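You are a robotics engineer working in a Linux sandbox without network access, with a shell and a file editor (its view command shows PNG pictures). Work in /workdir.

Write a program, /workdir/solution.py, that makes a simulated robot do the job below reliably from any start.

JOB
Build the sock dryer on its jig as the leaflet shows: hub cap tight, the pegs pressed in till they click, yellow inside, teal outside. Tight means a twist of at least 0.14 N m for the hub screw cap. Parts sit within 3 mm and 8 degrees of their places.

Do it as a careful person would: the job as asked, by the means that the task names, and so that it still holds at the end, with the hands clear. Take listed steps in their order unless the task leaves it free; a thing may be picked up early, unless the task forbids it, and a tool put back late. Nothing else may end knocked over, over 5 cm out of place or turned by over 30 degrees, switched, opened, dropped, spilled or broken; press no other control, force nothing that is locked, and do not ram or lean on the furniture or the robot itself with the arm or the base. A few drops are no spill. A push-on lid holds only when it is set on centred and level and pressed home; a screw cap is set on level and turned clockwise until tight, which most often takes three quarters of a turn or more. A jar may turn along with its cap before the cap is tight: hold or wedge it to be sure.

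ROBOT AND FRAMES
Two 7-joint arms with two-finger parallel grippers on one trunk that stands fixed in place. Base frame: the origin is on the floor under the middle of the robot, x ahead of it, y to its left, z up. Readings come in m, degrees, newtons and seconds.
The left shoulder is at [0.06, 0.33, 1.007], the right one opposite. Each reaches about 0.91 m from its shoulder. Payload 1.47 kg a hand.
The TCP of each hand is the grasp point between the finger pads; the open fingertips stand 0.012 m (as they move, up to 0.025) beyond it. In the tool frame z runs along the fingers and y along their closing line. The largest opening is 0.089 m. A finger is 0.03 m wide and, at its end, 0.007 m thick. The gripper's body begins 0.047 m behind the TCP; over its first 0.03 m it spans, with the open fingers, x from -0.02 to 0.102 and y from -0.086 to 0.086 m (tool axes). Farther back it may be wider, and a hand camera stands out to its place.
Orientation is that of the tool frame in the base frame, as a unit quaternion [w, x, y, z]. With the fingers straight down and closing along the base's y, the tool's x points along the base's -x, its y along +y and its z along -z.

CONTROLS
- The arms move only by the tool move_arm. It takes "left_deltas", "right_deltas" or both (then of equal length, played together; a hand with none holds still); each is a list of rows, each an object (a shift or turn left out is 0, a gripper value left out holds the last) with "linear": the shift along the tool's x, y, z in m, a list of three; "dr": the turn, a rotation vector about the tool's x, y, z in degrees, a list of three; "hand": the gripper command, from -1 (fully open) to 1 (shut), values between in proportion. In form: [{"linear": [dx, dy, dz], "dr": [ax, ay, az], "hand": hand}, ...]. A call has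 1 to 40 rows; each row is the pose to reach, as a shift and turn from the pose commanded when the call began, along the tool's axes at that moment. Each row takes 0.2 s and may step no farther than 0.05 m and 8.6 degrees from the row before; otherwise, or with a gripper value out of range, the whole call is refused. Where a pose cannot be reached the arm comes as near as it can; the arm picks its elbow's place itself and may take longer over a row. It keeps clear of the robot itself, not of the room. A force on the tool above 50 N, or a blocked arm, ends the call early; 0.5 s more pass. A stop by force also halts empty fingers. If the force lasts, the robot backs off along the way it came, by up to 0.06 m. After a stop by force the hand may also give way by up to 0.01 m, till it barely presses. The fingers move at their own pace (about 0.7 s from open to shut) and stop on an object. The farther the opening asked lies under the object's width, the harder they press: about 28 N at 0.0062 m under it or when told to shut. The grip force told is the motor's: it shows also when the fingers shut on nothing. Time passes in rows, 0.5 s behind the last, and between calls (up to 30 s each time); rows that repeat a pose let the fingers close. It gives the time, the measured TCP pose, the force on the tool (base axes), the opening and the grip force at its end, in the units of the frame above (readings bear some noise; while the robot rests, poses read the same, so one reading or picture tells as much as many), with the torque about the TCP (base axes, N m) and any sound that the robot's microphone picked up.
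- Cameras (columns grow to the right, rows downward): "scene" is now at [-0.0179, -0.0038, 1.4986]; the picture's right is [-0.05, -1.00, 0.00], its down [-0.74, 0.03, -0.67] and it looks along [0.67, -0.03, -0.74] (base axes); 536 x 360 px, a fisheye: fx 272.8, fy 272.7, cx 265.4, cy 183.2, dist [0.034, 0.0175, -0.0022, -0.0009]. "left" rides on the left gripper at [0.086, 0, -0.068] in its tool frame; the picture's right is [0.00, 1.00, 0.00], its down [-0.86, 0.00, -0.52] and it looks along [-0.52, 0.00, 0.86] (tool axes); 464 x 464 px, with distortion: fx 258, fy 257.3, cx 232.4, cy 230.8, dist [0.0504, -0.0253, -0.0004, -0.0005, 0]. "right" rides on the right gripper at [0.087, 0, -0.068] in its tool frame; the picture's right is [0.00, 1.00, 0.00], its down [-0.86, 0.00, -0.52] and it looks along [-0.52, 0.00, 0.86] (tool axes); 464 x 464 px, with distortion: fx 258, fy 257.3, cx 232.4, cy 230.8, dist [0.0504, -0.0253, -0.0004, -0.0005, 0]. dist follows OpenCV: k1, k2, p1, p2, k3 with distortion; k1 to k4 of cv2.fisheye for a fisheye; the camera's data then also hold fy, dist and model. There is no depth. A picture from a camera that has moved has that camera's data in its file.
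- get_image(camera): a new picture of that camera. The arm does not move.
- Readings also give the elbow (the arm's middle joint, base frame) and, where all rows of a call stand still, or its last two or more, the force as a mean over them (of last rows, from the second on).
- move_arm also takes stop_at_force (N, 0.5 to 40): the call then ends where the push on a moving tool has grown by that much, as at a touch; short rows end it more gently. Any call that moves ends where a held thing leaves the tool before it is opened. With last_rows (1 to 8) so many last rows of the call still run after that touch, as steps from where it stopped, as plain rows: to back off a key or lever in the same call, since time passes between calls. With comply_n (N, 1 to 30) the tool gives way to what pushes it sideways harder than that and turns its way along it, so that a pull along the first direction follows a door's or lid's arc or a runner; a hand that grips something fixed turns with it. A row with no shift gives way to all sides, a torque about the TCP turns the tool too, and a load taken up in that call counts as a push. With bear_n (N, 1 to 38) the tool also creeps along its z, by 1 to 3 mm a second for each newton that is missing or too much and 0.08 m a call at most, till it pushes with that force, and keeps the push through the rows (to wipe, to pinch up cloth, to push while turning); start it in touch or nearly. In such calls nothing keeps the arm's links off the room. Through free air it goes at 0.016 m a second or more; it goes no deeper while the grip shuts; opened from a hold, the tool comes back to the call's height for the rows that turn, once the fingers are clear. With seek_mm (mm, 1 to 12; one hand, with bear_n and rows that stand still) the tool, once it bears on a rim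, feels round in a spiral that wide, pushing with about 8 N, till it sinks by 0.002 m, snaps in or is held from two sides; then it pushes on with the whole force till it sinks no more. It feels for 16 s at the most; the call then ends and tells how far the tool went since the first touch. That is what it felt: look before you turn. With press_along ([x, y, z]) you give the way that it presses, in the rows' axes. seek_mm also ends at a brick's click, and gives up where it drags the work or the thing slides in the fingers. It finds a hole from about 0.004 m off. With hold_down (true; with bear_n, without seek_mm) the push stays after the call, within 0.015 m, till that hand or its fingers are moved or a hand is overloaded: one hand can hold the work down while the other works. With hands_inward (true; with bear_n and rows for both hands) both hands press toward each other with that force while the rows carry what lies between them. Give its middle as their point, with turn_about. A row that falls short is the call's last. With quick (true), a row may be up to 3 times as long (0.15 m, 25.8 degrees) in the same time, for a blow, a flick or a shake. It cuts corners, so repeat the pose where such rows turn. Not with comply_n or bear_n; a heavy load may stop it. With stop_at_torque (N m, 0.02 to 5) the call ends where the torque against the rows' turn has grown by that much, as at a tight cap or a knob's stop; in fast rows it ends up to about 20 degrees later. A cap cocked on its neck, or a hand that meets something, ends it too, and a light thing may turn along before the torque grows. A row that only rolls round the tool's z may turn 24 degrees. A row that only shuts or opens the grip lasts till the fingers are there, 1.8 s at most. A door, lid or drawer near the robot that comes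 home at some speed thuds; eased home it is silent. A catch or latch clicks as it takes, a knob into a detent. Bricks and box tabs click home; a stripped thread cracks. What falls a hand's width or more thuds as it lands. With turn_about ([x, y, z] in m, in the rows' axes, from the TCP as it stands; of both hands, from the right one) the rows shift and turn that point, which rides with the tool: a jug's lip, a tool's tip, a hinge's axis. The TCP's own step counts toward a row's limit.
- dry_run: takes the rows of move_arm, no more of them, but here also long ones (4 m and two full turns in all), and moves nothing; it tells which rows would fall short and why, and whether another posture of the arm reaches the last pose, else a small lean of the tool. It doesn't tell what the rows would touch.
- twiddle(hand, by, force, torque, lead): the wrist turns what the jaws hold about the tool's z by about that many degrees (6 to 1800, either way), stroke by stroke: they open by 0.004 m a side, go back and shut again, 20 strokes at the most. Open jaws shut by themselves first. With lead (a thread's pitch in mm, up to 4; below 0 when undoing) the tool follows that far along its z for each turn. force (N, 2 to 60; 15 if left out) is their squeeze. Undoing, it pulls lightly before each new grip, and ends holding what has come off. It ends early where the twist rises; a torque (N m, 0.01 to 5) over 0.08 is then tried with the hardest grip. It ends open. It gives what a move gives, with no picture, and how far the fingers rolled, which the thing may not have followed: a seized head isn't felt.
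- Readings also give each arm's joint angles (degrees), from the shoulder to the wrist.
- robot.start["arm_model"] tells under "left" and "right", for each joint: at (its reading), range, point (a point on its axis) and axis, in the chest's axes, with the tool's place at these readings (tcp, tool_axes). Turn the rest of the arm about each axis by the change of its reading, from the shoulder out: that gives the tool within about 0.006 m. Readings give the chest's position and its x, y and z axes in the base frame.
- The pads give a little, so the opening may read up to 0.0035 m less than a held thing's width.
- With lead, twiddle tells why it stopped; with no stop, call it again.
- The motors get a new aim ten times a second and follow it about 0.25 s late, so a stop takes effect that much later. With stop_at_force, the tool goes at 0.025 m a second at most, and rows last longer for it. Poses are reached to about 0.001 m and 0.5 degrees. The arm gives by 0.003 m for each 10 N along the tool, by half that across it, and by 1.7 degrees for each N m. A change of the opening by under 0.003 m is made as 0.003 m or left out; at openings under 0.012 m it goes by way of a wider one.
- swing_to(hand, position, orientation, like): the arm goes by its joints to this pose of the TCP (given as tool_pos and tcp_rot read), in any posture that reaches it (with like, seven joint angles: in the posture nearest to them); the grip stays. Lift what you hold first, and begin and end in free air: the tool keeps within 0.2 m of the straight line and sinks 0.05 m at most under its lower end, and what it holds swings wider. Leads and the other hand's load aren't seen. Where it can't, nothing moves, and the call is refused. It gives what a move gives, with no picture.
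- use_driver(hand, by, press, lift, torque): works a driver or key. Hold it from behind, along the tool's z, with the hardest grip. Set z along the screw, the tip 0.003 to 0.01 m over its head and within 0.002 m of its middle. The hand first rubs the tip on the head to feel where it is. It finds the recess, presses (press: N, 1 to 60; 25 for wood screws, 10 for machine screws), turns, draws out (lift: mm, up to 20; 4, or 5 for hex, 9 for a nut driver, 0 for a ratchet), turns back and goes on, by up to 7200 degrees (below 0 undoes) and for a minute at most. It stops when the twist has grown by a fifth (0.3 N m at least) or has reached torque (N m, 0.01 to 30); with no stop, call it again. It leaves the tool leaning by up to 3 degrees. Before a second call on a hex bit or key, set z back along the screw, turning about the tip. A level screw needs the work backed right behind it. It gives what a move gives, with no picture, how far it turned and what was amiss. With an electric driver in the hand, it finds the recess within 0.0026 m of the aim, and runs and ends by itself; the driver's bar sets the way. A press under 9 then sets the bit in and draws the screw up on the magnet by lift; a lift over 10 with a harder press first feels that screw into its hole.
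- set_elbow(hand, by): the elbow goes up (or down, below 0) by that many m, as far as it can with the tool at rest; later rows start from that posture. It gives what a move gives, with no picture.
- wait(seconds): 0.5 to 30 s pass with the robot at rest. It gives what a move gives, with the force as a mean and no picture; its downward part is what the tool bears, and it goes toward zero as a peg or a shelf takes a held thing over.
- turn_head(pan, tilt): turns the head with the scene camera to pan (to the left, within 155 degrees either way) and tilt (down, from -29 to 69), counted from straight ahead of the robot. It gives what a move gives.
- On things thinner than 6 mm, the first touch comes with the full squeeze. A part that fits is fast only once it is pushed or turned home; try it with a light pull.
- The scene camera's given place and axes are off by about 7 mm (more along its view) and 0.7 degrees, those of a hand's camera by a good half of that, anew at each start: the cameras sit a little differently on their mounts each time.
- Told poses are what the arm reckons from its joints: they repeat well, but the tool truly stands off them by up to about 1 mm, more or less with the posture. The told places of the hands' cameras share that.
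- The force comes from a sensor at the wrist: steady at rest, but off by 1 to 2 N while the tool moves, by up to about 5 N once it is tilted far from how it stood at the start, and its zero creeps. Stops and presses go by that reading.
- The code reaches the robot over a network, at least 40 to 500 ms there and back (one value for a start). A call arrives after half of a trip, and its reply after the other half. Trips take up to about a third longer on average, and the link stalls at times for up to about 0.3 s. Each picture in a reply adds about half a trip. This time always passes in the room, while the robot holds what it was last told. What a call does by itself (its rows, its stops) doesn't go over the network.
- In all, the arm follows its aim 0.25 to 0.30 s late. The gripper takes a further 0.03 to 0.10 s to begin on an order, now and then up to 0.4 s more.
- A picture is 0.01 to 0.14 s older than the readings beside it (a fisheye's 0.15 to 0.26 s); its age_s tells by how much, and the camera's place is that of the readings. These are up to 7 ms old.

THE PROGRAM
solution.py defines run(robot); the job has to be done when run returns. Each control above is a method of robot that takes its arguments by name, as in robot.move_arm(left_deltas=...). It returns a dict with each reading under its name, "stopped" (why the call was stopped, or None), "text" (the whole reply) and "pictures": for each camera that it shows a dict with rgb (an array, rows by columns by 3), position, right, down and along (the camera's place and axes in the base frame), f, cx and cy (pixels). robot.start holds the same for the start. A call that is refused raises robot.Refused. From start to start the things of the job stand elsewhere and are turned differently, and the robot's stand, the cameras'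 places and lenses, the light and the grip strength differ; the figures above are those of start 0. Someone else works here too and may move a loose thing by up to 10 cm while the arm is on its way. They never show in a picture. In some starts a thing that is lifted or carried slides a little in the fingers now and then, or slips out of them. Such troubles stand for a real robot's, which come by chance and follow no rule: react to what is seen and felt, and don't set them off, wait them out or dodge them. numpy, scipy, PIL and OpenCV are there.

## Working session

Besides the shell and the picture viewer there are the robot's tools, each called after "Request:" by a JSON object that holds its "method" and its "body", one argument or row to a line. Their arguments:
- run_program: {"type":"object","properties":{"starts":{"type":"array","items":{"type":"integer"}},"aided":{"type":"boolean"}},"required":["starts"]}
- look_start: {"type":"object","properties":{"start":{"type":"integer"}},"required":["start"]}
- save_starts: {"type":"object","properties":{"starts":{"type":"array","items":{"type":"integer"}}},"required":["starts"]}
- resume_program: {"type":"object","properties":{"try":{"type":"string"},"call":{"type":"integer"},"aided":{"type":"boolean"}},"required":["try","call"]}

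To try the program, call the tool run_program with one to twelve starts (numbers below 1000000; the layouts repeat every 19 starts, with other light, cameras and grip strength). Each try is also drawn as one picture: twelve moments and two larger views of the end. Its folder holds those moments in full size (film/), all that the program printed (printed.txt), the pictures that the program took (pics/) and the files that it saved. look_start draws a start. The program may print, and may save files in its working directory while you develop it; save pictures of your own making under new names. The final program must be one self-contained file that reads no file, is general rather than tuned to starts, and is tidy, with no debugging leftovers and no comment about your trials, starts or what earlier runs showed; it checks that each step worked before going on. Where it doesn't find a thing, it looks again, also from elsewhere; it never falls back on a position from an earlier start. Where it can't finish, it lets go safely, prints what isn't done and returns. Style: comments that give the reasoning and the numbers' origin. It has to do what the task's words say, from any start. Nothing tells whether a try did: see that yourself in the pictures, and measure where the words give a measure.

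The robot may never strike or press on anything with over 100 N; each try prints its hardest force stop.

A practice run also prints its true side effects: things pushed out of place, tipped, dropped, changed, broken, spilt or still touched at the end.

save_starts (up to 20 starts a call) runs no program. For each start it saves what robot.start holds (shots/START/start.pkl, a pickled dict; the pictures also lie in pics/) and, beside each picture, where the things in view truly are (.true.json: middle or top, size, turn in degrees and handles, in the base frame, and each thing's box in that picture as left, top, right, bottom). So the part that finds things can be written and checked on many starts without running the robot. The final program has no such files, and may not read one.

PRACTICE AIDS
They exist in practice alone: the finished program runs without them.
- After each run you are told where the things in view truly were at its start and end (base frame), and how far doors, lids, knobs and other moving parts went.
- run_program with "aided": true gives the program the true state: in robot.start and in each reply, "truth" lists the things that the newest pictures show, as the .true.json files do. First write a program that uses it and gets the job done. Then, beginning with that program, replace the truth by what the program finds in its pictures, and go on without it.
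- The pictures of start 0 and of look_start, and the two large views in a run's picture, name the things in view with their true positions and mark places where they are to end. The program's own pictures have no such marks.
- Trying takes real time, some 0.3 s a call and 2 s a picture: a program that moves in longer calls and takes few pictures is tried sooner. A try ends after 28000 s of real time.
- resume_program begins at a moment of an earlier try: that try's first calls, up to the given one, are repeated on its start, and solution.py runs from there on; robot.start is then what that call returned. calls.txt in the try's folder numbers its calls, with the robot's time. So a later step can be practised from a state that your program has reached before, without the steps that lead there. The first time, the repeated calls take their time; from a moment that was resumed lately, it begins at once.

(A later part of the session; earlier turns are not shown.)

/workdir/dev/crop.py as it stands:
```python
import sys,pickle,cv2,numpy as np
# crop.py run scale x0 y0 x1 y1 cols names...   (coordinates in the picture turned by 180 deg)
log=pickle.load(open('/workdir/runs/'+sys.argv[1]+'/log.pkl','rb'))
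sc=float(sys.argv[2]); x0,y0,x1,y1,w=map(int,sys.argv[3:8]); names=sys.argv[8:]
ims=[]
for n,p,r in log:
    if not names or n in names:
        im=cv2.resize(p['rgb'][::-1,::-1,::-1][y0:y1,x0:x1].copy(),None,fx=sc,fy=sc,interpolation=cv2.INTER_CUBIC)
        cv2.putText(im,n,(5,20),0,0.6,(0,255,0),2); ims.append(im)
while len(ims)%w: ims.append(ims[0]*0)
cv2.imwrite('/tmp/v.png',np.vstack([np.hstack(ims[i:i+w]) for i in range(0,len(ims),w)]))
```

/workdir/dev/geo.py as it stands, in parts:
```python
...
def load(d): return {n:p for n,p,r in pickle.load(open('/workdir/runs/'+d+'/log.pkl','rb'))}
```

```bash
cd /workdir; cut -c1-330 runs/007_start0/printed.txt | head -36; python3 dev/crop.py 007_start0 1.2 70 20 400 380 4 hover0 in0 in1 in2 hover3 drag0 drag1 end
```

```text
down0 t 19.0 p [0.5475 0.29   0.7604] F [ 0.4  1.  -0.1] T [-0.14  0.05  0.01] w 0.0235 
grip t 20.6 p [0.5475 0.2901 0.7606] F [0.2 1.  0.1] T [-0.13  0.04  0.01] w 0.0119 
goal [0.7552 0.0047 0.8381]
insert t 38.4 p [0.7559 0.0049 0.8385] F [0.3 0.  0.8] T [-0.02  0.05 -0.02] w 0.0119 ['stopped in row 10 (left ']
open t 40.7 p [0.7551 0.0048 0.8385] F [ 0.5 -0.1  0.4] T [ 0.03  0.09 -0.02] w 0.0299 
down1 t 54.9 p [0.611  0.2227 0.7714] F [-0.8  1.3  0.9] T [-0.14 -0.02 -0.01] w 0.0241 ['stopped in row 5 (left h']
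grip t 56.7 p [0.6111 0.2226 0.7714] F [ 0.2  0.8 -0.2] T [-0.11  0.04  0.  ] w 0.0 
goal [0.7549 0.0574 0.8489]
insert t 71.1 p [0.7549 0.0578 0.8454] F [0.9 0.9 0.2] T [-0.14  0.13 -0.02] w 0.0 
open t 73.4 p [0.7549 0.0577 0.8456] F [0.8 1.  0.3] T [-0.15  0.11 -0.03] w 0.0299 
down2 t 86.0 p [0.665  0.3194 0.7605] F [ 0.3  1.  -0.5] T [-0.1   0.04  0.02] w 0.0241 
grip t 87.7 p [0.665  0.3194 0.7606] F [ 0.3  1.  -0.3] T [-0.13  0.03  0.02] w 0.0119 
goal [ 0.7117 -0.0214  0.8381]
insert t 106.3 p [ 0.7116 -0.0216  0.8459] F [-0.1 -0.5 -0.4] T [0.09 0.01 0.  ] w 0.0119 ['stopped in row 8 (left h']
seek t 110.3 p [ 0.7114 -0.022   0.8386] F [ 0.1 -0.3  0.4] T [ 0.05 -0.03  0.01] w 0.0119 ['the left tool went since the first touch: [-0.0003, 0.0, -0.0078]', 'stopped in row 3 (left hand): it sank and bears again, or is held from two sides; the commanded pose is now the measured one']
open t 112.8 p [ 0.7114 -0.0221  0.8386] F [-0.1 -0.3 -0.1] T [ 0.03 -0.02  0.  ] w 0.0299 
down3 t 126.1 p [0.729  0.2782 0.756 ] F [ 0.  -0.1 -0.5] T [0.02 0.   0.  ] w 0.0241 
grip t 128.0 p [0.729  0.278  0.7572] F [ 0.1 -0.4  2.1] T [ 0.01 -0.01  0.01] w 0.0119 
goal [ 0.6573 -0.0007  0.8346]
insert t 145.0 p [ 0.6581 -0.0005  0.8352] F [0.  0.2 0.2] T [-0.03  0.02  0.  ] w 0.0119 ['stopped in row 11 (left ']
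open t 147.4 p [ 0.6581 -0.0005  0.8352] F [0.1 0.3 0. ] T [-0.04  0.01  0.  ] w 0.0299 
  go left [0.7735 0.2597 0.92  ] err 0.0274 stretch 0.6606
down4 t 162.3 p [0.774  0.2603 0.7574] F [ 0.3 -0.1  0.3] T [ 0.01  0.04 -0.01] w 0.0241 
grip t 164.1 p [0.7739 0.2603 0.7572] F [ 0.2 -0.1 -0.2] T [0.   0.03 0.  ] w 0.0119 
  go left [0.7754 0.2803 0.9   ] err 0.0299 stretch 0.6563
  go left [0.6571 0.0618 0.8646] err 0.0021 stretch 0.5879
goal [0.6571 0.0618 0.8346]
insert t 179.9 p [0.6576 0.0622 0.8356] F [0.4 0.2 1. ] T [ 0.08  0.19 -0.01] w 0.0119 ['stopped in row 10 (left ']
open t 182.3 p [0.6573 0.0622 0.8356] F [ 0.   0.  -0.6] T [-0.01  0.    0.  ] w 0.0299 
dragtouch t 194.1 p [0.8184 0.2659 0.7707] F [1.  1.5 1. ] T [-0.13  0.17 -0.17] w 0.0119 ['stopped in row 22 (left ']
drag t 197.1 p [0.7175 0.2648 0.7629] F [ 1.2  1.2 -0.3] T [-0.13  0.07 -0.16] w 0.0119 
{'name': 'sock dryer arm', 'centre': [0.794, 0.285, 0.739], 'size': [0.148, 0.017, 0.018], 'yaw': 80.0, 'tilt': 0, 'foot_top_z': [0.73, 0.748]}
  go left [0.7895 0.257  0.92  ] err 0.0117 stretch 0.6764
  go left [0.7895 0.257  0.7935] err 0.0583 stretch 0.6580
  go left [0.7895 0.257  0.7875] err 0.0424 stretch 0.6577
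  go left [0.7895 0.257  0.7815] err 0.0254 stretch 0.6575
```

View /tmp/v.png

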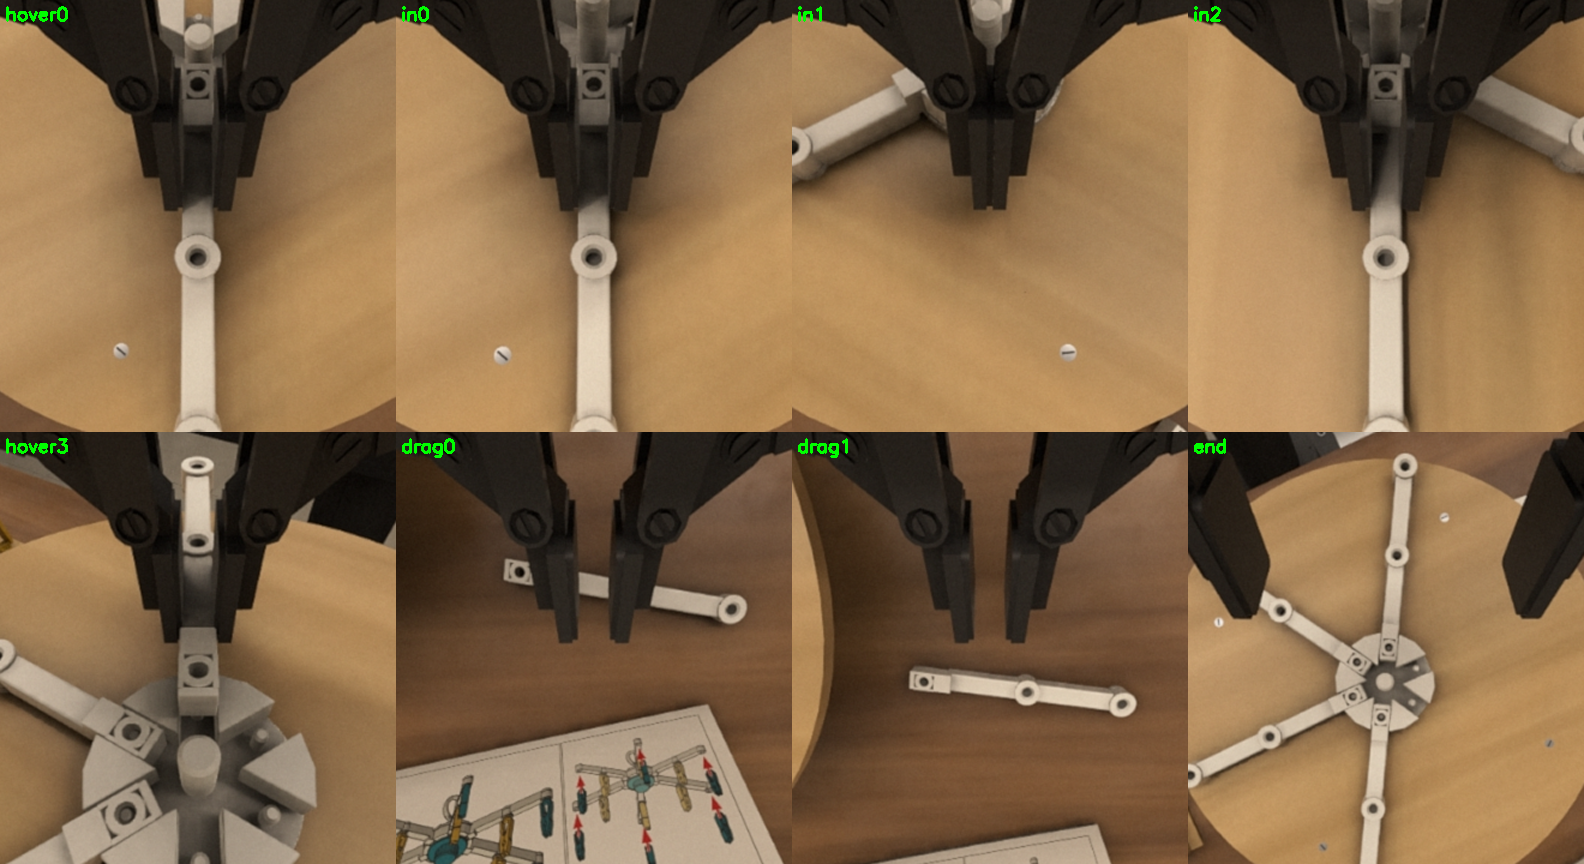

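```bash
cd /workdir && ls . dev runs && cat dev/base.py
```

```text
.:
dev
pics
runs
shots
solution.py
start0

dev:
base.py
crop.py
e1.py
e2.py
e3.py
e4.py
e5.py
e6.py
geo.py
kin.py
m1.py
m2.py
m3.py
m4.py
reach.py
show.py
vis.py

runs:
002_start0
003_start0
004_start0
005_start0
006_start0
007_start0
import numpy as np, cv2, pickle, time
from scipy.spatial.transform import Rotation as Rot
np.set_printoptions(precision=4, suppress=True, linewidth=200)
UP = np.array([0, 0, 1.0])
def quat_to_R(q): return Rot.from_quat([q[1], q[2], q[3], q[0]]).as_matrix()
def R_to_quat(R):
    x, y, z, w = Rot.from_matrix(R).as_quat()
    return [float(w), float(x), float(y), float(z)]
def rot(v): return Rot.from_rotvec(v, degrees=True).as_matrix()
def rotvec(R): return Rot.from_matrix(R).as_rotvec(degrees=True)
def Rz(a): return rot([0, 0, a])
def Ry(a): return rot([0, a, 0])
def Rx(a): return rot([a, 0, 0])
def wrap(a, period=360): return (a + period / 2) % period - period / 2
def heading(a): return np.array([np.cos(np.radians(a)), np.sin(np.radians(a)), 0])
def bearing(v): return float(np.degrees(np.arctan2(v[1], v[0])))
def tool(yaw, lean=0, roll=0):
    """camera side towards yaw; fingers lean towards the camera side"""
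    return Rz(yaw) @ Rx(roll) @ Ry(-lean) @ np.diag([1.0, -1, -1])
CAM = np.array([0.0865, 0, -0.0678]); CAMTILT = 31.1
LOG = []
class Hand:
    def __init__(self, robot, side):
        self.robot, self.side = robot, side
        self.take(robot.start)
        m = robot.start['arm_model'][side]
        self.at = np.radians(m['at']); self.lim = np.radians(m['range'])
        self.pt = np.array(m['point']) + robot.start['chest position']; self.ax = np.array(m['axis']); self.ax /= np.linalg.norm(self.ax, axis=1)[:, None]
        self.tcp = np.array(m['tcp']) + robot.start['chest position']; self.R0 = np.array(m['tool_axes']).T
        self.sh = self.pt[0]; self.cp, self.cR = self.p.copy(), self.R.copy()
    def take(self, r):
        self.r = r; s = self.side
        self.p = np.array(r[s + '_tool_pos'], float); self.R = quat_to_R(r[s + '_tcp_rot'])
        self.F = np.array(r[s + '_contact_force']); self.T = np.array(r[s + '_ft_torque']); self.q = np.array(r[s + '_joint angles']); self.w = r[s + '_opening']
        return r
    def fk(self, q):
        R = np.eye(3); t = np.zeros(3); pts = []; axs = []
        Rs = Rot.from_rotvec(self.ax * (q - self.at)[:, None]).as_matrix()
        for i in range(7):
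            pts.append(R @ self.pt[i] + t); axs.append(R @ self.ax[i])
            t = t + R @ (self.pt[i] - Rs[i] @ self.pt[i]); R = R @ Rs[i]
        return R @ self.tcp + t, R @ self.R0, np.array(pts), np.array(axs)
    def stretch(self, p, R):
        d = np.asarray(p) - 0.247 * R[:, 2] - self.sh
        a = d @ R[:, 2]
        return float(np.hypot(a, np.sqrt(d @ d - a * a) - 0.076))
    def ik(self, p, R):
        sg = np.sign(self.ax[0, 2]); az = bearing(np.asarray(p) - self.sh)
        q = np.radians([sg * az, 20, 0, 90, 0, 70, -sg * wrap(bearing(R[:, 0]) - az)])
        for i in range(100):
            pp, RR, pts, axs = self.fk(q)
            e = np.r_[p - pp, 0.2 * np.radians(rotvec(R @ RR.T)), -0.02 * q[2]]
            J = np.r_[np.cross(axs, pp - pts).T, 0.2 * axs.T, 0.02 * np.eye(7)[2:3]]
            dq = np.linalg.solve(J.T @ J + 1e-4 * np.eye(7), J.T @ e)
            q = np.clip(q + dq * min(1, 0.3 / np.abs(dq).max()), self.lim[:, 0], self.lim[:, 1])
            if np.abs(dq).max() < 1e-4: break
        return np.degrees(q), float(np.linalg.norm(e[:6]))
    def sync(self, force=False):
        if force or np.linalg.norm(self.p - self.cp) > 0.0012 or np.linalg.norm(rotvec(self.R.T @ self.cR)) > 0.8:
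            self.cp, self.cR = self.p.copy(), self.R.copy()
    def swing(self, p, R):
        q, e = self.ik(np.array(p), R)
        self.take(self.robot.swing_to(hand=self.side, position=[float(x) for x in p], orientation=R_to_quat(R), like=q.tolist()))
        self.cp, self.cR = np.array(p, float), R; self.sync()
    def path(self, p, R, step=0.04, turn=8.0, n=None):
        def split(pp, RR):
            az = bearing(pp - self.sh)
            z = RR[:, 2]; c = np.cross(-UP, z); s = np.linalg.norm(c)
            tilt = c / s * np.degrees(np.arctan2(s, -z[2])) if s > 1e-9 else np.zeros(3)
            return tilt, az + wrap(bearing((rot(tilt).T @ RR)[:, 0]) - az)
        t0, y0 = split(self.cp, self.cR); t1, y1 = split(p, R)
        if n is None:
            n = int(max(1, np.ceil(np.linalg.norm(p - self.cp) / step), np.ceil((np.linalg.norm(t1 - t0) + abs(y1 - y0)) / turn)))
        return [(self.cp + (p - self.cp) * s, rot(t0 + (t1 - t0) * s) @ tool(y0 + (y1 - y0) * s)) for s in np.arange(1, n + 1) / n]
    def rows(self, poses, grip=None):
        out = []
        for p, R in poses:
            row = {'linear': (self.cR.T @ (p - self.cp)).tolist(), 'dr': rotvec(self.cR.T @ R).tolist()}
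            if grip is not None: row['hand'] = 1.0 if grip <= 0 else float(np.clip(1 - 2 * grip / 0.0887, -1, 1))
            out.append(row)
        return out
    def play(self, poses, grip=None, contact=False, **kw):
        while poses:
            k = 20 if len(poses) > 22 else 22
            self.take(self.robot.move_arm(**{self.side + '_deltas': self.rows(poses[:k], grip)}, **kw))
            self.cp, self.cR = poses[:k][-1]
            poses = poses[k:]
            if self.r['stopped'] or 'bear_n' in kw: self.sync(True); break
            if not contact: self.sync()
        return self.r
    def go(self, p=None, R=None, step=0.04, turn=8.0, grip=None, n=None, hold=0, **kw):
        p = self.cp if p is None else np.array(p, float)
        R = self.cR if R is None else R
        poses = self.path(p, R, step, turn, n)
        self.play(poses + [poses[-1]] * hold, grip, **kw)
        err = np.linalg.norm(self.p - p)
        if not self.r['stopped'] and err > 0.002:
            print('  go', self.side, p, 'err %.4f stretch %.4f' % (err, self.stretch(p, R)))
        return self.r
    def fine(self, p, R, **kw):
        p = np.array(p, float)
        self.go(p + [0, 0, 0.012], R, **kw)
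        self.go(p + [0, 0, 0.006], R, n=2)
        self.cp = np.r_[self.p[:2], self.cp[2]]
        self.go(p, R, n=2)
    def grip(self, w):
        return self.play([(self.cp, self.cR)] * 2, grip=w, contact=True)
    def rd(self, tag=''):
        extra = [l for l in self.r['text'].split('\n') if not l.startswith(('left_', 'right_', 'chest', 'head', 'time', 'left joints', 'right joints'))]
        extra = [e[:24] if 'changed by as much' in e else e for e in extra]
        print(tag, 't', self.r['time_s'], 'p', self.p, 'F', self.F, 'T', self.T, 'w', self.w, extra or '')
    def snap(self, name):
        r = self.robot.get_image(camera=self.side)
        pic = r['pictures'][self.side]
        LOG.append((name, pic, dict(self.r, pictures=None, truth=r.get('truth'), side=self.side)))
        pickle.dump(LOG, open('log.pkl', 'wb'))
        return pic
def cam_pose(target, dist, yaw, lean):
    R = tool(yaw, lean)
    along = R @ np.array([-np.sin(np.radians(CAMTILT)), 0, np.cos(np.radians(CAMTILT))])
    return np.asarray(target) - dist * along - R @ CAM, R
```

```bash
cd /workdir && cat dev/vis.py && cat dev/m4.py && cat dev/e6.py && cat dev/geo.py dev/crop.py dev/show.py
```

```text
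from base import *

class View:
    def __init__(self, pic, mount=None):
        self.rgb = np.ascontiguousarray(pic['rgb']).astype(np.float32)
        self.f = np.array([pic['f'], pic['fy']], float); self.c = np.array([pic['cx'], pic['cy']], float)
        self.dist = np.array(pic['dist'], float); self.fisheye = pic['model'] == 'fisheye'
        self.told_t = np.array(pic['position'], float)
        u, _, vt = np.linalg.svd(np.array([pic['right'], pic['down'], pic['along']], float).T)
        self.told_R = u @ vt
        self.set_mount(np.zeros(9) if mount is None else mount)
    def set_mount(self, m):
        self.t = self.told_t + self.told_R @ m[:3] / 1000
        self.R = self.told_R @ rot(m[3:6])
        self.zoom = 1 + m[6] / 100; self.off = m[7:9]
    def project(self, X):
        X = np.asarray(X, float)
        c = (X.reshape(-1, 3) - self.t) @ self.R
        n = c[:, :2] / np.maximum(c[:, 2:], 1e-3)
        r2 = np.minimum((n * n).sum(1), 400.0); d = self.dist
        if self.fisheye:
            r = np.sqrt(r2) + 1e-9; a = np.arctan(r)
            n = n * (a * np.polyval([d[3], d[2], d[1], d[0], 1], a * a) / r)[:, None]
        else:
            r2 = np.minimum(r2, 2.0); x, y = n.T
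            n = n * (1 + d[0] * r2 + d[1] * r2 * r2)[:, None] + np.c_[2 * d[2] * x * y + d[3] * (r2 + 2 * x * x), d[2] * (r2 + 2 * y * y) + 2 * d[3] * x * y]
        return (n * self.f * self.zoom + self.c + self.off).reshape(X.shape[:-1] + (2,))

def sample(img, uv):
    uv = uv.astype(np.float32)
    return cv2.remap(img, uv[..., 0], uv[..., 1], cv2.INTER_CUBIC, borderMode=cv2.BORDER_CONSTANT)

def line(a, b, n, margin=1.0):
    """edge points (mm) with tangents; the brighter side lies to the left, seen from above"""
    a, b = np.array(a, float), np.array(b, float); L = np.linalg.norm(b - a); t = (b - a) / L
    return np.c_[a + np.linspace(margin, L - margin, n)[:, None] * t, np.tile(t, (n, 1))]
def arc(c, r, angles, sign=1):
    a = np.radians(angles); z = np.zeros_like(a)
    return np.c_[np.array(c) + r * np.c_[np.cos(a), np.sin(a), z], sign * np.c_[-np.sin(a), np.cos(a), z]]
def placed(E, p, R): return np.c_[p + E[:, :3] @ R.T / 1000, E[:, 3:] @ R.T]

def measure(v, img, E, reach):
    uv = v.project(E[:, :3]); t = v.project(E[:, :3] + 1e-4 * E[:, 3:]) - uv
    t /= np.linalg.norm(t, axis=1)[:, None] + 1e-12
    n = np.c_[-t[:, 1], t[:, 0]]       # towards the darker side
    s = np.arange(-reach - 2, reach + 2.01, 0.25)
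    P = uv[:, None] + s[None, :, None] * n[:, None]
    prof = sum(sample(img, P + k * t[:, None]) for k in (-0.7, 0, 0.7)) / 3
    g = -np.gradient(cv2.GaussianBlur(prof, (0, 1), 2.0), 0.25, axis=1)
    peak = (g[:, 1:-1] >= g[:, :-2]) & (g[:, 1:-1] > g[:, 2:]) & (np.abs(s[1:-1]) <= reach)
    score = np.where(peak, g[:, 1:-1] * np.exp(-0.5 * (s[1:-1] / reach) ** 2), -1)
    k = score.argmax(1) + 1; i = np.arange(len(k))
    a, b, c = g[i, k - 1], g[i, k], g[i, k + 1]
    off = s[k] + 0.25 * 0.5 * (a - c) / np.minimum(a - 2 * b + c, -1e-6)
    h, w = img.shape
    ok = (score.max(1) > 0) & (uv > 5).all(1) & (uv < [w - 6, h - 6]).all(1)
    return uv + off[:, None] * n, n, np.where(ok, np.clip((b - 2) / 8, 0, 1), 0)

def fit(views, model, x0, sigma, reaches=(4, 3, 2, 1.5), mask=None, prep=None):
    """model(x, i) -> edges in base frame for view i; last entry of x: swell of bright areas (px)"""
    x = np.array(x0, float); sigma = np.array(sigma, float); free = np.nonzero(sigma > 0)[0]
    for reach in reaches:
        if prep: prep(x)
        obs = []
        for i, v in enumerate(views):
            E = model(x, i); q, n, w = measure(v, v.rgb[..., 2].copy(), E, reach)
            if mask: w = w * mask(v, E, x, i)
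            obs.append((q, n, w))
        W = np.concatenate([o[2] for o in obs])
        def res(x):
            if prep: prep(x)
            return np.concatenate([((v.project(model(x, i)[:, :3]) - q) * n).sum(1) + x[-1] for i, (v, (q, n, w)) in enumerate(zip(views, obs))])
        r = res(x); J = np.array([(res(x + 0.01 * np.eye(len(x))[k]) - r) / 0.01 for k in free]).T
        d = np.zeros(len(free))
        for it in range(8):
            e = r + J @ d; sc = max(0.25, reach / 2 * 0.6 ** it)
            w = W / (1 + (e / sc) ** 2) / 0.3 ** 2
            H = J.T @ (J * w[:, None]) + np.diag(1 / sigma[free] ** 2)
            d = d - np.linalg.solve(H, J.T @ (w * e) + (x[free] + d - np.array(x0)[free]) / sigma[free] ** 2)
        x[free] += d
    e = res(x); sd = np.zeros(len(x)); sd[free] = np.sqrt(np.diag(np.linalg.inv(H)))
    return x, sd, e, W
from vis import *
import geo
def hub_edges(half=6.4, ro=35.0):
    out = []
    a = np.sqrt(ro * ro - half * half)
    tip = [half * np.sqrt(3), half, 0]; A = [a, half, 0]; B = ro * heading(30); C = Rz(60) @ [a, -half, 0]
    W = np.vstack([line(tip, A, 10, 2.5), line(A, B, 4, 2), line(B, C, 4, 2), line(C, tip, 10, 2.5)])
    return np.vstack([np.c_[W[:, :3] @ Rz(k).T, W[:, 3:] @ Rz(k).T] for k in range(0, 360, 60)])
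def arm_edges(g):
    r0, r1, hw, zr, zb, zs, s1, s2, ro, rb, zh, rh = g   # x=0 at root hole, z=0 at the bottom
    return np.vstack([line([r0, -hw, zr], [r1, -hw, zr], 10), line([r1, hw, zr], [r0, hw, zr], 10), line([r0, hw, zr], [r0, -hw, zr], 5,2), line([r1, -hw, zr], [r1, hw, zr], 5,2),
        arc([0, 0, zr], rh, np.arange(0, 360, 30), -1),
        line([r1 + 4, -hw, zb], [s1 - 10, -hw, zb], 10), line([s1 - 10, hw, zb], [r1 + 4, hw, zb], 10),
        line([s1 + 10, -hw, zb], [s2 - 10, -hw, zb], 10), line([s2 - 10, hw, zb], [s1 + 10, hw, zb], 10),
        arc([s1, 0, zs], ro, np.r_[60:121:12, 240:301:12]), arc([s2, 0, zs], ro, np.arange(-120, 121, 15)),
        arc([s1, 0, zh], rb, np.arange(0, 360, 30), -1), arc([s2, 0, zh], rb, np.arange(0, 360, 30), -1)])
if __name__ == '__main__':
    A = geo.load('004_start0'); B = geo.load('003_start0'); C = geo.load('002_start0')
    hubs = [A[n] for n in ('hub0', 'hub1', 'hub2', 'hub3', 'hub6', 'hub7')] + [B[n] for n in ('hub0', 'hub2', 'hub3', 'hub6')] + [C['hub2']]
    arms = [A[n] for n in ('arm0', 'arm1', 'arm2', 'arm3', 'above')] + [C['arms_close']]
    views = [View(p) for p in hubs + arms]; nh = len(hubs)
    def prep(x):
        for v in views: v.set_mount(x[:9])
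    def model(x, i):
        if i < nh: return placed(hub_edges(x[13], x[14]), x[9:12] / 1000, Rz(x[12]))
        return placed(arm_edges(x[19:31]), x[15:18] / 1000, Rz(x[18]))
    a = np.array([555, 327, 730]) - 65.3 * heading(78)
    g = [-8.7, 17.3, 6, 18, 13, 16, 67.5, 130, 8.5, 3.1, 14.5, 3]
    x0 = np.r_[np.zeros(9), 710, 30, 832, 30, 6.3, 35, a, 78, g, 0]
    for lens in (0, 1):
        sig = np.r_[4, 4, 4, .5, .5, .5, lens * 1, lens * 3, lens * 3, 9, 9, 9, 9, 1, 1, 5, 5, 0, 3, np.ones(12), .5]
        x, sd, e, W = fit(views, model, x0, sig, reaches=(10, 8, 6, 4, 3, 2, 1.5, 1.5), prep=prep)
        print('mount', x[:9], '\nsd', sd[:9]); print('hub', x[9:15]); print('arm', x[15:19], a, '\n', x[19:], '\n', sd[19:])
        print('rms', np.sqrt(np.average(np.minimum(e * e, 1), weights=W)))
        for i, v in enumerate(views):
            o = x[9:13] if i < nh else x[15:19]
            E = hub_edges(x[13], x[14]) if i < nh else arm_edges(x[19:31])
            y, s, e, W = fit([v], lambda y, i: placed(E, y[:3] / 1000, Rz(y[3])), np.r_[o, 0], [9, 9, 9, 9, .5], reaches=(2, 1.5))
            print(i, np.round(y - np.r_[o, 0], 2), np.round(s, 2), 'rms %.2f' % np.sqrt(np.average(np.minimum(e * e, 1), weights=W)))
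HUB = np.array([0.7104, 0.0305, 0.8256])
def truth(H, name):
    r = H.robot.get_image(camera='scene')
    return [t for t in r['truth'] if name in t['name']]
def run(robot):
    L, Rr = Hand(robot, 'left'), Hand(robot, 'right')
    L.swing([0.52, 0.25, 1.0], tool(0, 20))
    Rr.swing([0.45, -0.45, 1.0], tool(-10, 20))
    arms = sorted([t for t in robot.start['truth'] if 'arm' in t['name']], key=lambda t: t['centre'][0])
    plan = [(330, 0, 22, 0), (30, 0, 22, 0.0008), (270, 0, 22, 0.0015), (210, 180, 0, 0), (150, 180, 0, 0), (90, 180, 0, 0)]
    for k, (t, (phi, side, lean, off)) in enumerate(zip(arms, plan)):
        c = np.array(t['centre']); yaw = t['yaw']
        if k == 5:
            R = tool(-3, 50); tip = np.array([-0.015, 0, 0.0245])
            G = np.r_[c[:2], 0.743] - 0.02 * heading(yaw)
            L.go(G - R @ tip + [0, 0, 0.06], R, grip=0.012); L.snap('drag0')
            L.go(G - R @ tip + [0, 0, -0.004], R, step=0.003, stop_at_force=3); L.rd('dragtouch')
            L.play(L.path(L.cp + [-0.1, 0, 0], R, step=0.01), bear_n=4, press_along=(R.T @ -UP).tolist()); L.rd('drag')
            L.go(L.cp + [0, 0, 0.06]); L.snap('drag1')
            t = max([t for t in truth(L, 'arm') if t['centre'][2] < 0.75], key=lambda t: t['centre'][0]); print(t)
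            c = np.array(t['centre']); yaw = t['yaw']
        hole = np.r_[c[:2], 0.73] - 0.0647 * heading(yaw) + [0.0005, 0.0003, 0]
        R = tool(yaw + side, lean)
        low = 0.0245 * np.cos(np.radians(lean)) + 0.015 * np.sin(np.radians(abs(lean)))
        G = hole + 0.036 * heading(yaw) + [0, 0, 0.007]
        p = G - R[:, 2] * (low + 0.002 - 0.007) / np.cos(np.radians(lean))
        L.go(np.r_[p[:2], 0.92], R, grip=0.024); L.fine(p + [0, 0, 0.025], R)
        L.go(p, R, step=0.005, stop_at_force=5); L.rd('down%d' % k)
        L.grip(0); L.rd('grip')
        held = L.R.T @ (hole - L.p)
        L.go(L.cp + 0.02 * heading(yaw) + [0, 0, 0.01]); L.go(np.r_[L.cp[:2], 0.9])
        R2 = tool(phi + side, lean)
        seat = HUB + 0.025 * heading(phi) - [0, 0, 0.018] + off * heading(phi + 90)
        p2 = seat - R2 @ held
        L.go(np.r_[p2[:2], 0.9], R2); L.fine(p2 + [0, 0, 0.018], R2); L.snap('hover%d' % k); print('goal', p2)
        L.go(p2 - [0, 0, 0.003], R2, step=0.002, stop_at_force=4); L.rd('insert')
        if L.p[2] > p2[2] + 0.002:
            L.snap('stuck%d' % k)
            L.play([(L.cp, L.cR)] * 3, bear_n=8, seek_mm=3, press_along=(R2.T @ -UP).tolist()); L.rd('seek')
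        L.snap('in%d' % k)
        L.grip(0.03); L.rd('open'); L.go(L.cp + [0, 0, 0.07]); L.snap('after%d' % k)
    for t in truth(L, 'arm'): print(t)
    p, R = cam_pose(HUB, 0.22, -25, 31); L.go(p, R, grip=0.0887, hold=2); L.snap('end')
import numpy as np, cv2, pickle
def K(p): return np.array([[p['f'],0,p['cx']],[0,p['fy'],p['cy']],[0,0,1.]])
def Rc(p): return np.array([p['right'],p['down'],p['along']],float).T
def rays(p,uv):
    uv=np.asarray(uv,float).reshape(-1,1,2)
    if p['model']=='fisheye': n=cv2.fisheye.undistortPoints(uv,K(p),np.array(p['dist'],float))
    else: n=cv2.undistortPoints(uv,K(p),np.array(p['dist'],float))
    d=np.c_[n.reshape(-1,2),np.ones(len(n))]@Rc(p).T
    return d/np.linalg.norm(d,axis=1)[:,None]
def proj(p,X):
    X=np.asarray(X,float); sh=X.shape[:-1]
    c=(X.reshape(-1,3)-p['position'])@Rc(p)
    x,y=c[:,0]/c[:,2],c[:,1]/c[:,2]; r2=x*x+y*y; d=p['dist']
    if p['model']=='fisheye':
        r=np.sqrt(r2)+1e-12; t=np.arctan(r); s=t*(1+d[0]*t**2+d[1]*t**4+d[2]*t**6+d[3]*t**8)/r; xd,yd=x*s,y*s
    else:
        s=1+d[0]*r2+d[1]*r2*r2
        xd=x*s+2*d[2]*x*y+d[3]*(r2+2*x*x); yd=y*s+d[2]*(r2+2*y*y)+2*d[3]*x*y
    return np.c_[p['f']*xd+p['cx'],p['fy']*yd+p['cy']].reshape(sh+(2,))
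def onz(p,uv,z):
    d=rays(p,uv); return p['position']+d*((z-p['position'][2])/d[:,2])[:,None]
def tri(obs):
    A=np.zeros((3,3));b=np.zeros(3)
    for p,uv in obs:
        d=rays(p,uv)[0];M=np.eye(3)-np.outer(d,d);A+=M;b+=M@p['position']
    return np.linalg.solve(A,b)
def ortho(p,c,z,half,res):
    n=int(2*half/res); g=(np.arange(n)-(n-1)/2)*res
    X=np.stack([c[0]-g[:,None]+0*g[None,:],c[1]-g[None,:]+0*g[:,None],np.full((n,n),z)],-1)
    uv=proj(p,X).astype(np.float32)
    return cv2.remap(p['rgb'],uv[...,0],uv[...,1],cv2.INTER_CUBIC)
def load(d): return {n:p for n,p,r in pickle.load(open('/workdir/runs/'+d+'/log.pkl','rb'))}
import sys,pickle,cv2,numpy as np
# crop.py run scale x0 y0 x1 y1 cols names...   (coordinates in the picture turned by 180 deg)
log=pickle.load(open('/workdir/runs/'+sys.argv[1]+'/log.pkl','rb'))
sc=float(sys.argv[2]); x0,y0,x1,y1,w=map(int,sys.argv[3:8]); names=sys.argv[8:]
ims=[]
for n,p,r in log:
    if not names or n in names:
        im=cv2.resize(p['rgb'][::-1,::-1,::-1][y0:y1,x0:x1].copy(),None,fx=sc,fy=sc,interpolation=cv2.INTER_CUBIC)
        cv2.putText(im,n,(5,20),0,0.6,(0,255,0),2); ims.append(im)
while len(ims)%w: ims.append(ims[0]*0)
cv2.imwrite('/tmp/v.png',np.vstack([np.hstack(ims[i:i+w]) for i in range(0,len(ims),w)]))
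import sys,pickle,cv2,numpy as np
log=pickle.load(open(sys.argv[1]+'/log.pkl','rb'))
names=sys.argv[3:]
sc=float(sys.argv[2])
ims=[]
for n,p,r in log:
    if not names or n in names:
        im=cv2.resize(p['rgb'][::-1,::-1,::-1].copy(),None,fx=sc,fy=sc,interpolation=cv2.INTER_CUBIC)
        cv2.putText(im,n,(5,20),0,0.7,(0,255,0),2); ims.append(im)
w=max(1,int(1900//ims[0].shape[1])); w=min(w,len(ims))
while len(ims)%w: ims.append(ims[0]*0)
cv2.imwrite('/tmp/v.png',np.vstack([np.hstack(ims[i:i+w]) for i in range(0,len(ims),w)]))
```

View /workdir/start0/pics/000_scene.png

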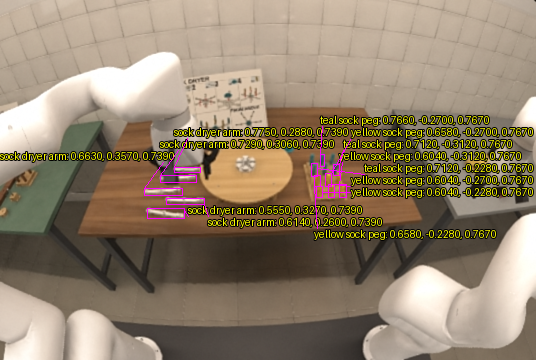

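```bash
cd /workdir && python3 - <<'E'
import pickle
for r in ['002','003','004','005','006','007']:
    try:
        log=pickle.load(open(f'runs/{r}_start0/log.pkl','rb')); print(r,[n for n,p,x in log])
    except Exception as e: print(r,e)
E
cat dev/e5.py; cat runs/005_start0/printed.txt | cut -c1-250; python3 dev/show.py runs/005_start0 1.3 rack0 rack1 rack2 cap0 cap1 side0
```

```text
002 ['a', 'leaflet', 'arms', 'arms_close', 'hub', 'hub2', 'pegs', 'pegs2', 'cap']
003 ['leaflet0', 'leaflet1', 'leaflet2', 'leaflet3', 'hub0', 'hub1', 'hub2', 'hub3', 'hub4', 'hub5', 'hub6', 'shut', 'side']
004 ['hub0', 'hub1', 'hub2', 'hub3', 'hub6', 'hub7', 'arm0', 'arm1', 'arm2', 'arm3', 'above', 'gripped', 'lifted', 'carried', 'carried2']
005 ['rack0', 'rack1', 'rack2', 'cap0', 'cap1', 'above0', 'around0', 'grip0', 'lift0', 'high0', 'shown', 'side0', 'side1', 'above1', 'around1', 'grip1', 'lift1', 'high1']
006 [Errno 2] No such file or directory: 'runs/006_start0/log.pkl'
007 ['hover0', 'in0', 'after0', 'hover1', 'in1', 'after1', 'hover2', 'stuck2', 'in2', 'after2', 'hover3', 'in3', 'after3', 'hover4', 'in4', 'after4', 'drag0', 'drag1', 'hover5', 'in5', 'after5', 'end']
def run(robot):
    L, Rr = Hand(robot, 'left'), Hand(robot, 'right')
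    L.swing([0.45, 0.35, 1.0], tool(0, 20))
    Rr.take(L.r); Rr.swing([0.55, -0.3, 0.98], tool(0, 20))
    def pr(tag, p, R): print('%-8s t %.1f' % (tag, Rr.r['time_s']), np.round((Rr.p - p) * 1000, 1), np.round(rotvec(Rr.R @ R.T), 2), Rr.q)
    def mv(d, n=1, hold=0, **kw):
        rows = [dict({'linear': (Rr.R.T @ np.array(d) * (i + 1) / n).tolist()}, **kw) for i in range(n)]
        Rr.take(robot.move_arm(right_deltas=rows + rows[-1:] * hold))
    for p, R in [(np.array([0.6, -0.27, 0.9]), tool(0, 20)), (np.array([0.78, 0.07, 0.9]), tool(30, 45))]:
        Rr.go(p, R, hold=0); pr('go', p, R)
        for i in range(3): Rr.take(robot.wait(seconds=0.5)); pr('wait', p, R)
        for i in range(2): mv([0, 0, 0]); pr('zero', p, R)
        for i in range(4): mv([0.0002, 0, 0]); pr('+x.2', p, R)
        for i in range(4): mv([-0.0002, 0, 0]); pr('-x.2', p, R)
        for i in range(3): mv([0, 0.0003, 0]); pr('+y.3', p, R)
        for i in range(3): mv([0, -0.0003, 0]); pr('-y.3', p, R)
        for i in range(3): mv([0, 0, -0.005], 3); pr('-z5', p, R)
        mv([0, 0, 0], hand=1); pr('shut', p, R)
        mv([0, 0, 0], hand=0.3); pr('open', p, R)
        mv([0, 0, 0.015], 3); pr('+z15', p, R)
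        mv([0, 0, -0.015], 3, 3); pr('-z15h', p, R)
        mv([0, 0, 0.015], 3, 3); pr('+z15h', p, R)
0.5075931463497086
0.530735451154681
  go right [ 0.8056 -0.1679  0.8063] stopped  err 0.0082 stretch 0.5307
  go right [ 0.5955 -0.228   0.8735] stopped  err 0.0074 stretch 0.3197
down t 40.8 p [ 0.5957 -0.2277  0.7934] F [0.2 0.  0.2] T [0.   0.04 0.  ] w 0.0292 gf 0.1 q [ 59.8  40.7 -52.2 140.8 -20.9 -34.5  50. ] []
grip t 46.3 p [ 0.5956 -0.2285  0.7936] F [0.3 0.  0. ] T [ 0.    0.04 -0.01] w 0.0119 gf 27.8 q [ 59.2  40.6 -52.  140.8 -21.6 -35.   49.8] []
lift5 t 48.9 p [ 0.5955 -0.2278  0.7981] F [0.1 0.1 0.3] T [-0.02  0.04 -0.02] w 0.0119 gf 27.7 q [ 60.1  39.6 -52.6 141.1 -21.2 -33.8  49.6] []
lift t 50.9 p [ 0.5953 -0.2277  0.8138] F [0.1 0.  0.1] T [-0.01  0.02 -0.01] w 0.0119 gf 27.8 q [ 61.3  36.1 -54.2 141.8 -22.1 -31.4  48.4] []
[0.55   0.0059 1.0141] 0.467631301283445
[0.55   0.0045 1.0029] 0.4477096342382779
[0.55   0.0455 0.955 ] 0.4249147803370246 (array([  5.6144,  62.4184,   0.0551,  85.0432, -79.8976, -95.    ,  32.5293]), 0.0021230153300290013)
side t 66.9 p [0.5494 0.0453 0.9548] F [ 1.2  1.  -1.3] T [-0.16 -0.03 -0.18] w 0.0887 gf 0.1 q [  18.7   33.9  -16.8  115.5  104.2  103.8 -146.7] []
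[0.55   0.0193 0.9246] 0.46068364937267015 (array([  6.436 ,  49.9392,   1.211 , 107.2281, 107.5454, 112.1103, 175.    ]), 0.10277676672888436)
side t 71.5 p [0.55   0.0189 0.9248] F [ 1.5  2.5 -1.4] T [-0.01 -0.1  -0.2 ] w 0.0887 gf 0.1 q [  14.7   50.2   -8.1  107.7  113.2  117.6 -153.8] []
  go right [ 0.5955 -0.228   0.7905] stopped stopped in row 13 (right hand): the force on the tool changed by as mu err 0.0031 stretch 0.3324
back t 91.0 p [ 0.5961 -0.2275  0.7935] F [-0.2 -0.2  0.4] T [-0.01  0.01 -0.01] w 0.0119 gf 28.1 q [ 59.5  40.5 -51.9 140.7 -21.  -34.5  49.8] ["stopped in row 13 (right hand): the force on the tool changed by as much as was asked; the commanded pos
down t 103.2 p [ 0.6002 -0.2699  0.7959] F [ 0.1 -0.3  0.2] T [0.04 0.01 0.  ] w 0.0299 gf 0.0 q [ 13.3  20.8  -6.7 130.   -2.6   9.3  10.1] []
grip t 108.5 p [ 0.5992 -0.2698  0.796 ] F [0.1 0.3 0.2] T [-0.04  0.02 -0.02] w 0.0119 gf 28.1 q [ 12.6  20.7  -5.9 129.8  -2.3  10.1   9.2] []
lift5 t 111.0 p [ 0.5997 -0.2699  0.8006] F [-2.4 -0.6  0.1] T [0.01 0.15 0.  ] w 0.0119 gf 27.4 q [ 13.3  20.1  -6.7 129.8  -2.6  10.6  10.1] []
lift t 113.1 p [ 0.6004 -0.2699  0.8175] F [ 0.  -0.1 -0.1] T [0.02 0.   0.  ] w 0.0119 gf 28.1 q [ 12.6  17.7  -5.9 130.   -1.9  12.3   9.2] []
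  go right [ 0.5999 -0.27    0.7933] stopped stopped in row 8 (right hand): the force on the tool changed by as muc err 0.0115 stretch 0.3879
back t 122.2 p [ 0.5997 -0.2698  0.8048] F [ 0.1  0.  -0.1] T [-0.01  0.02  0.  ] w 0.0119 gf 28.1 q [ 13.   19.4  -6.3 130.   -2.5  10.9  10. ] ["stopped in row 8 (right hand): the force on the tool changed by as much as was asked; the commanded pos
[{'name': 'yellow sock peg', 'centre': [0.605, -0.227, 0.767], 'size': [0.016, 0.013, 0.065], 'yaw': 0.0, 'tilt': 0, 'foot_top_z': [0.735, 0.8]}, {'name': 'yellow sock peg', 'centre': [0.604, -0.27, 0.767], 'size': [0.016, 0.013, 0.065], 'yaw': -1.0,
```

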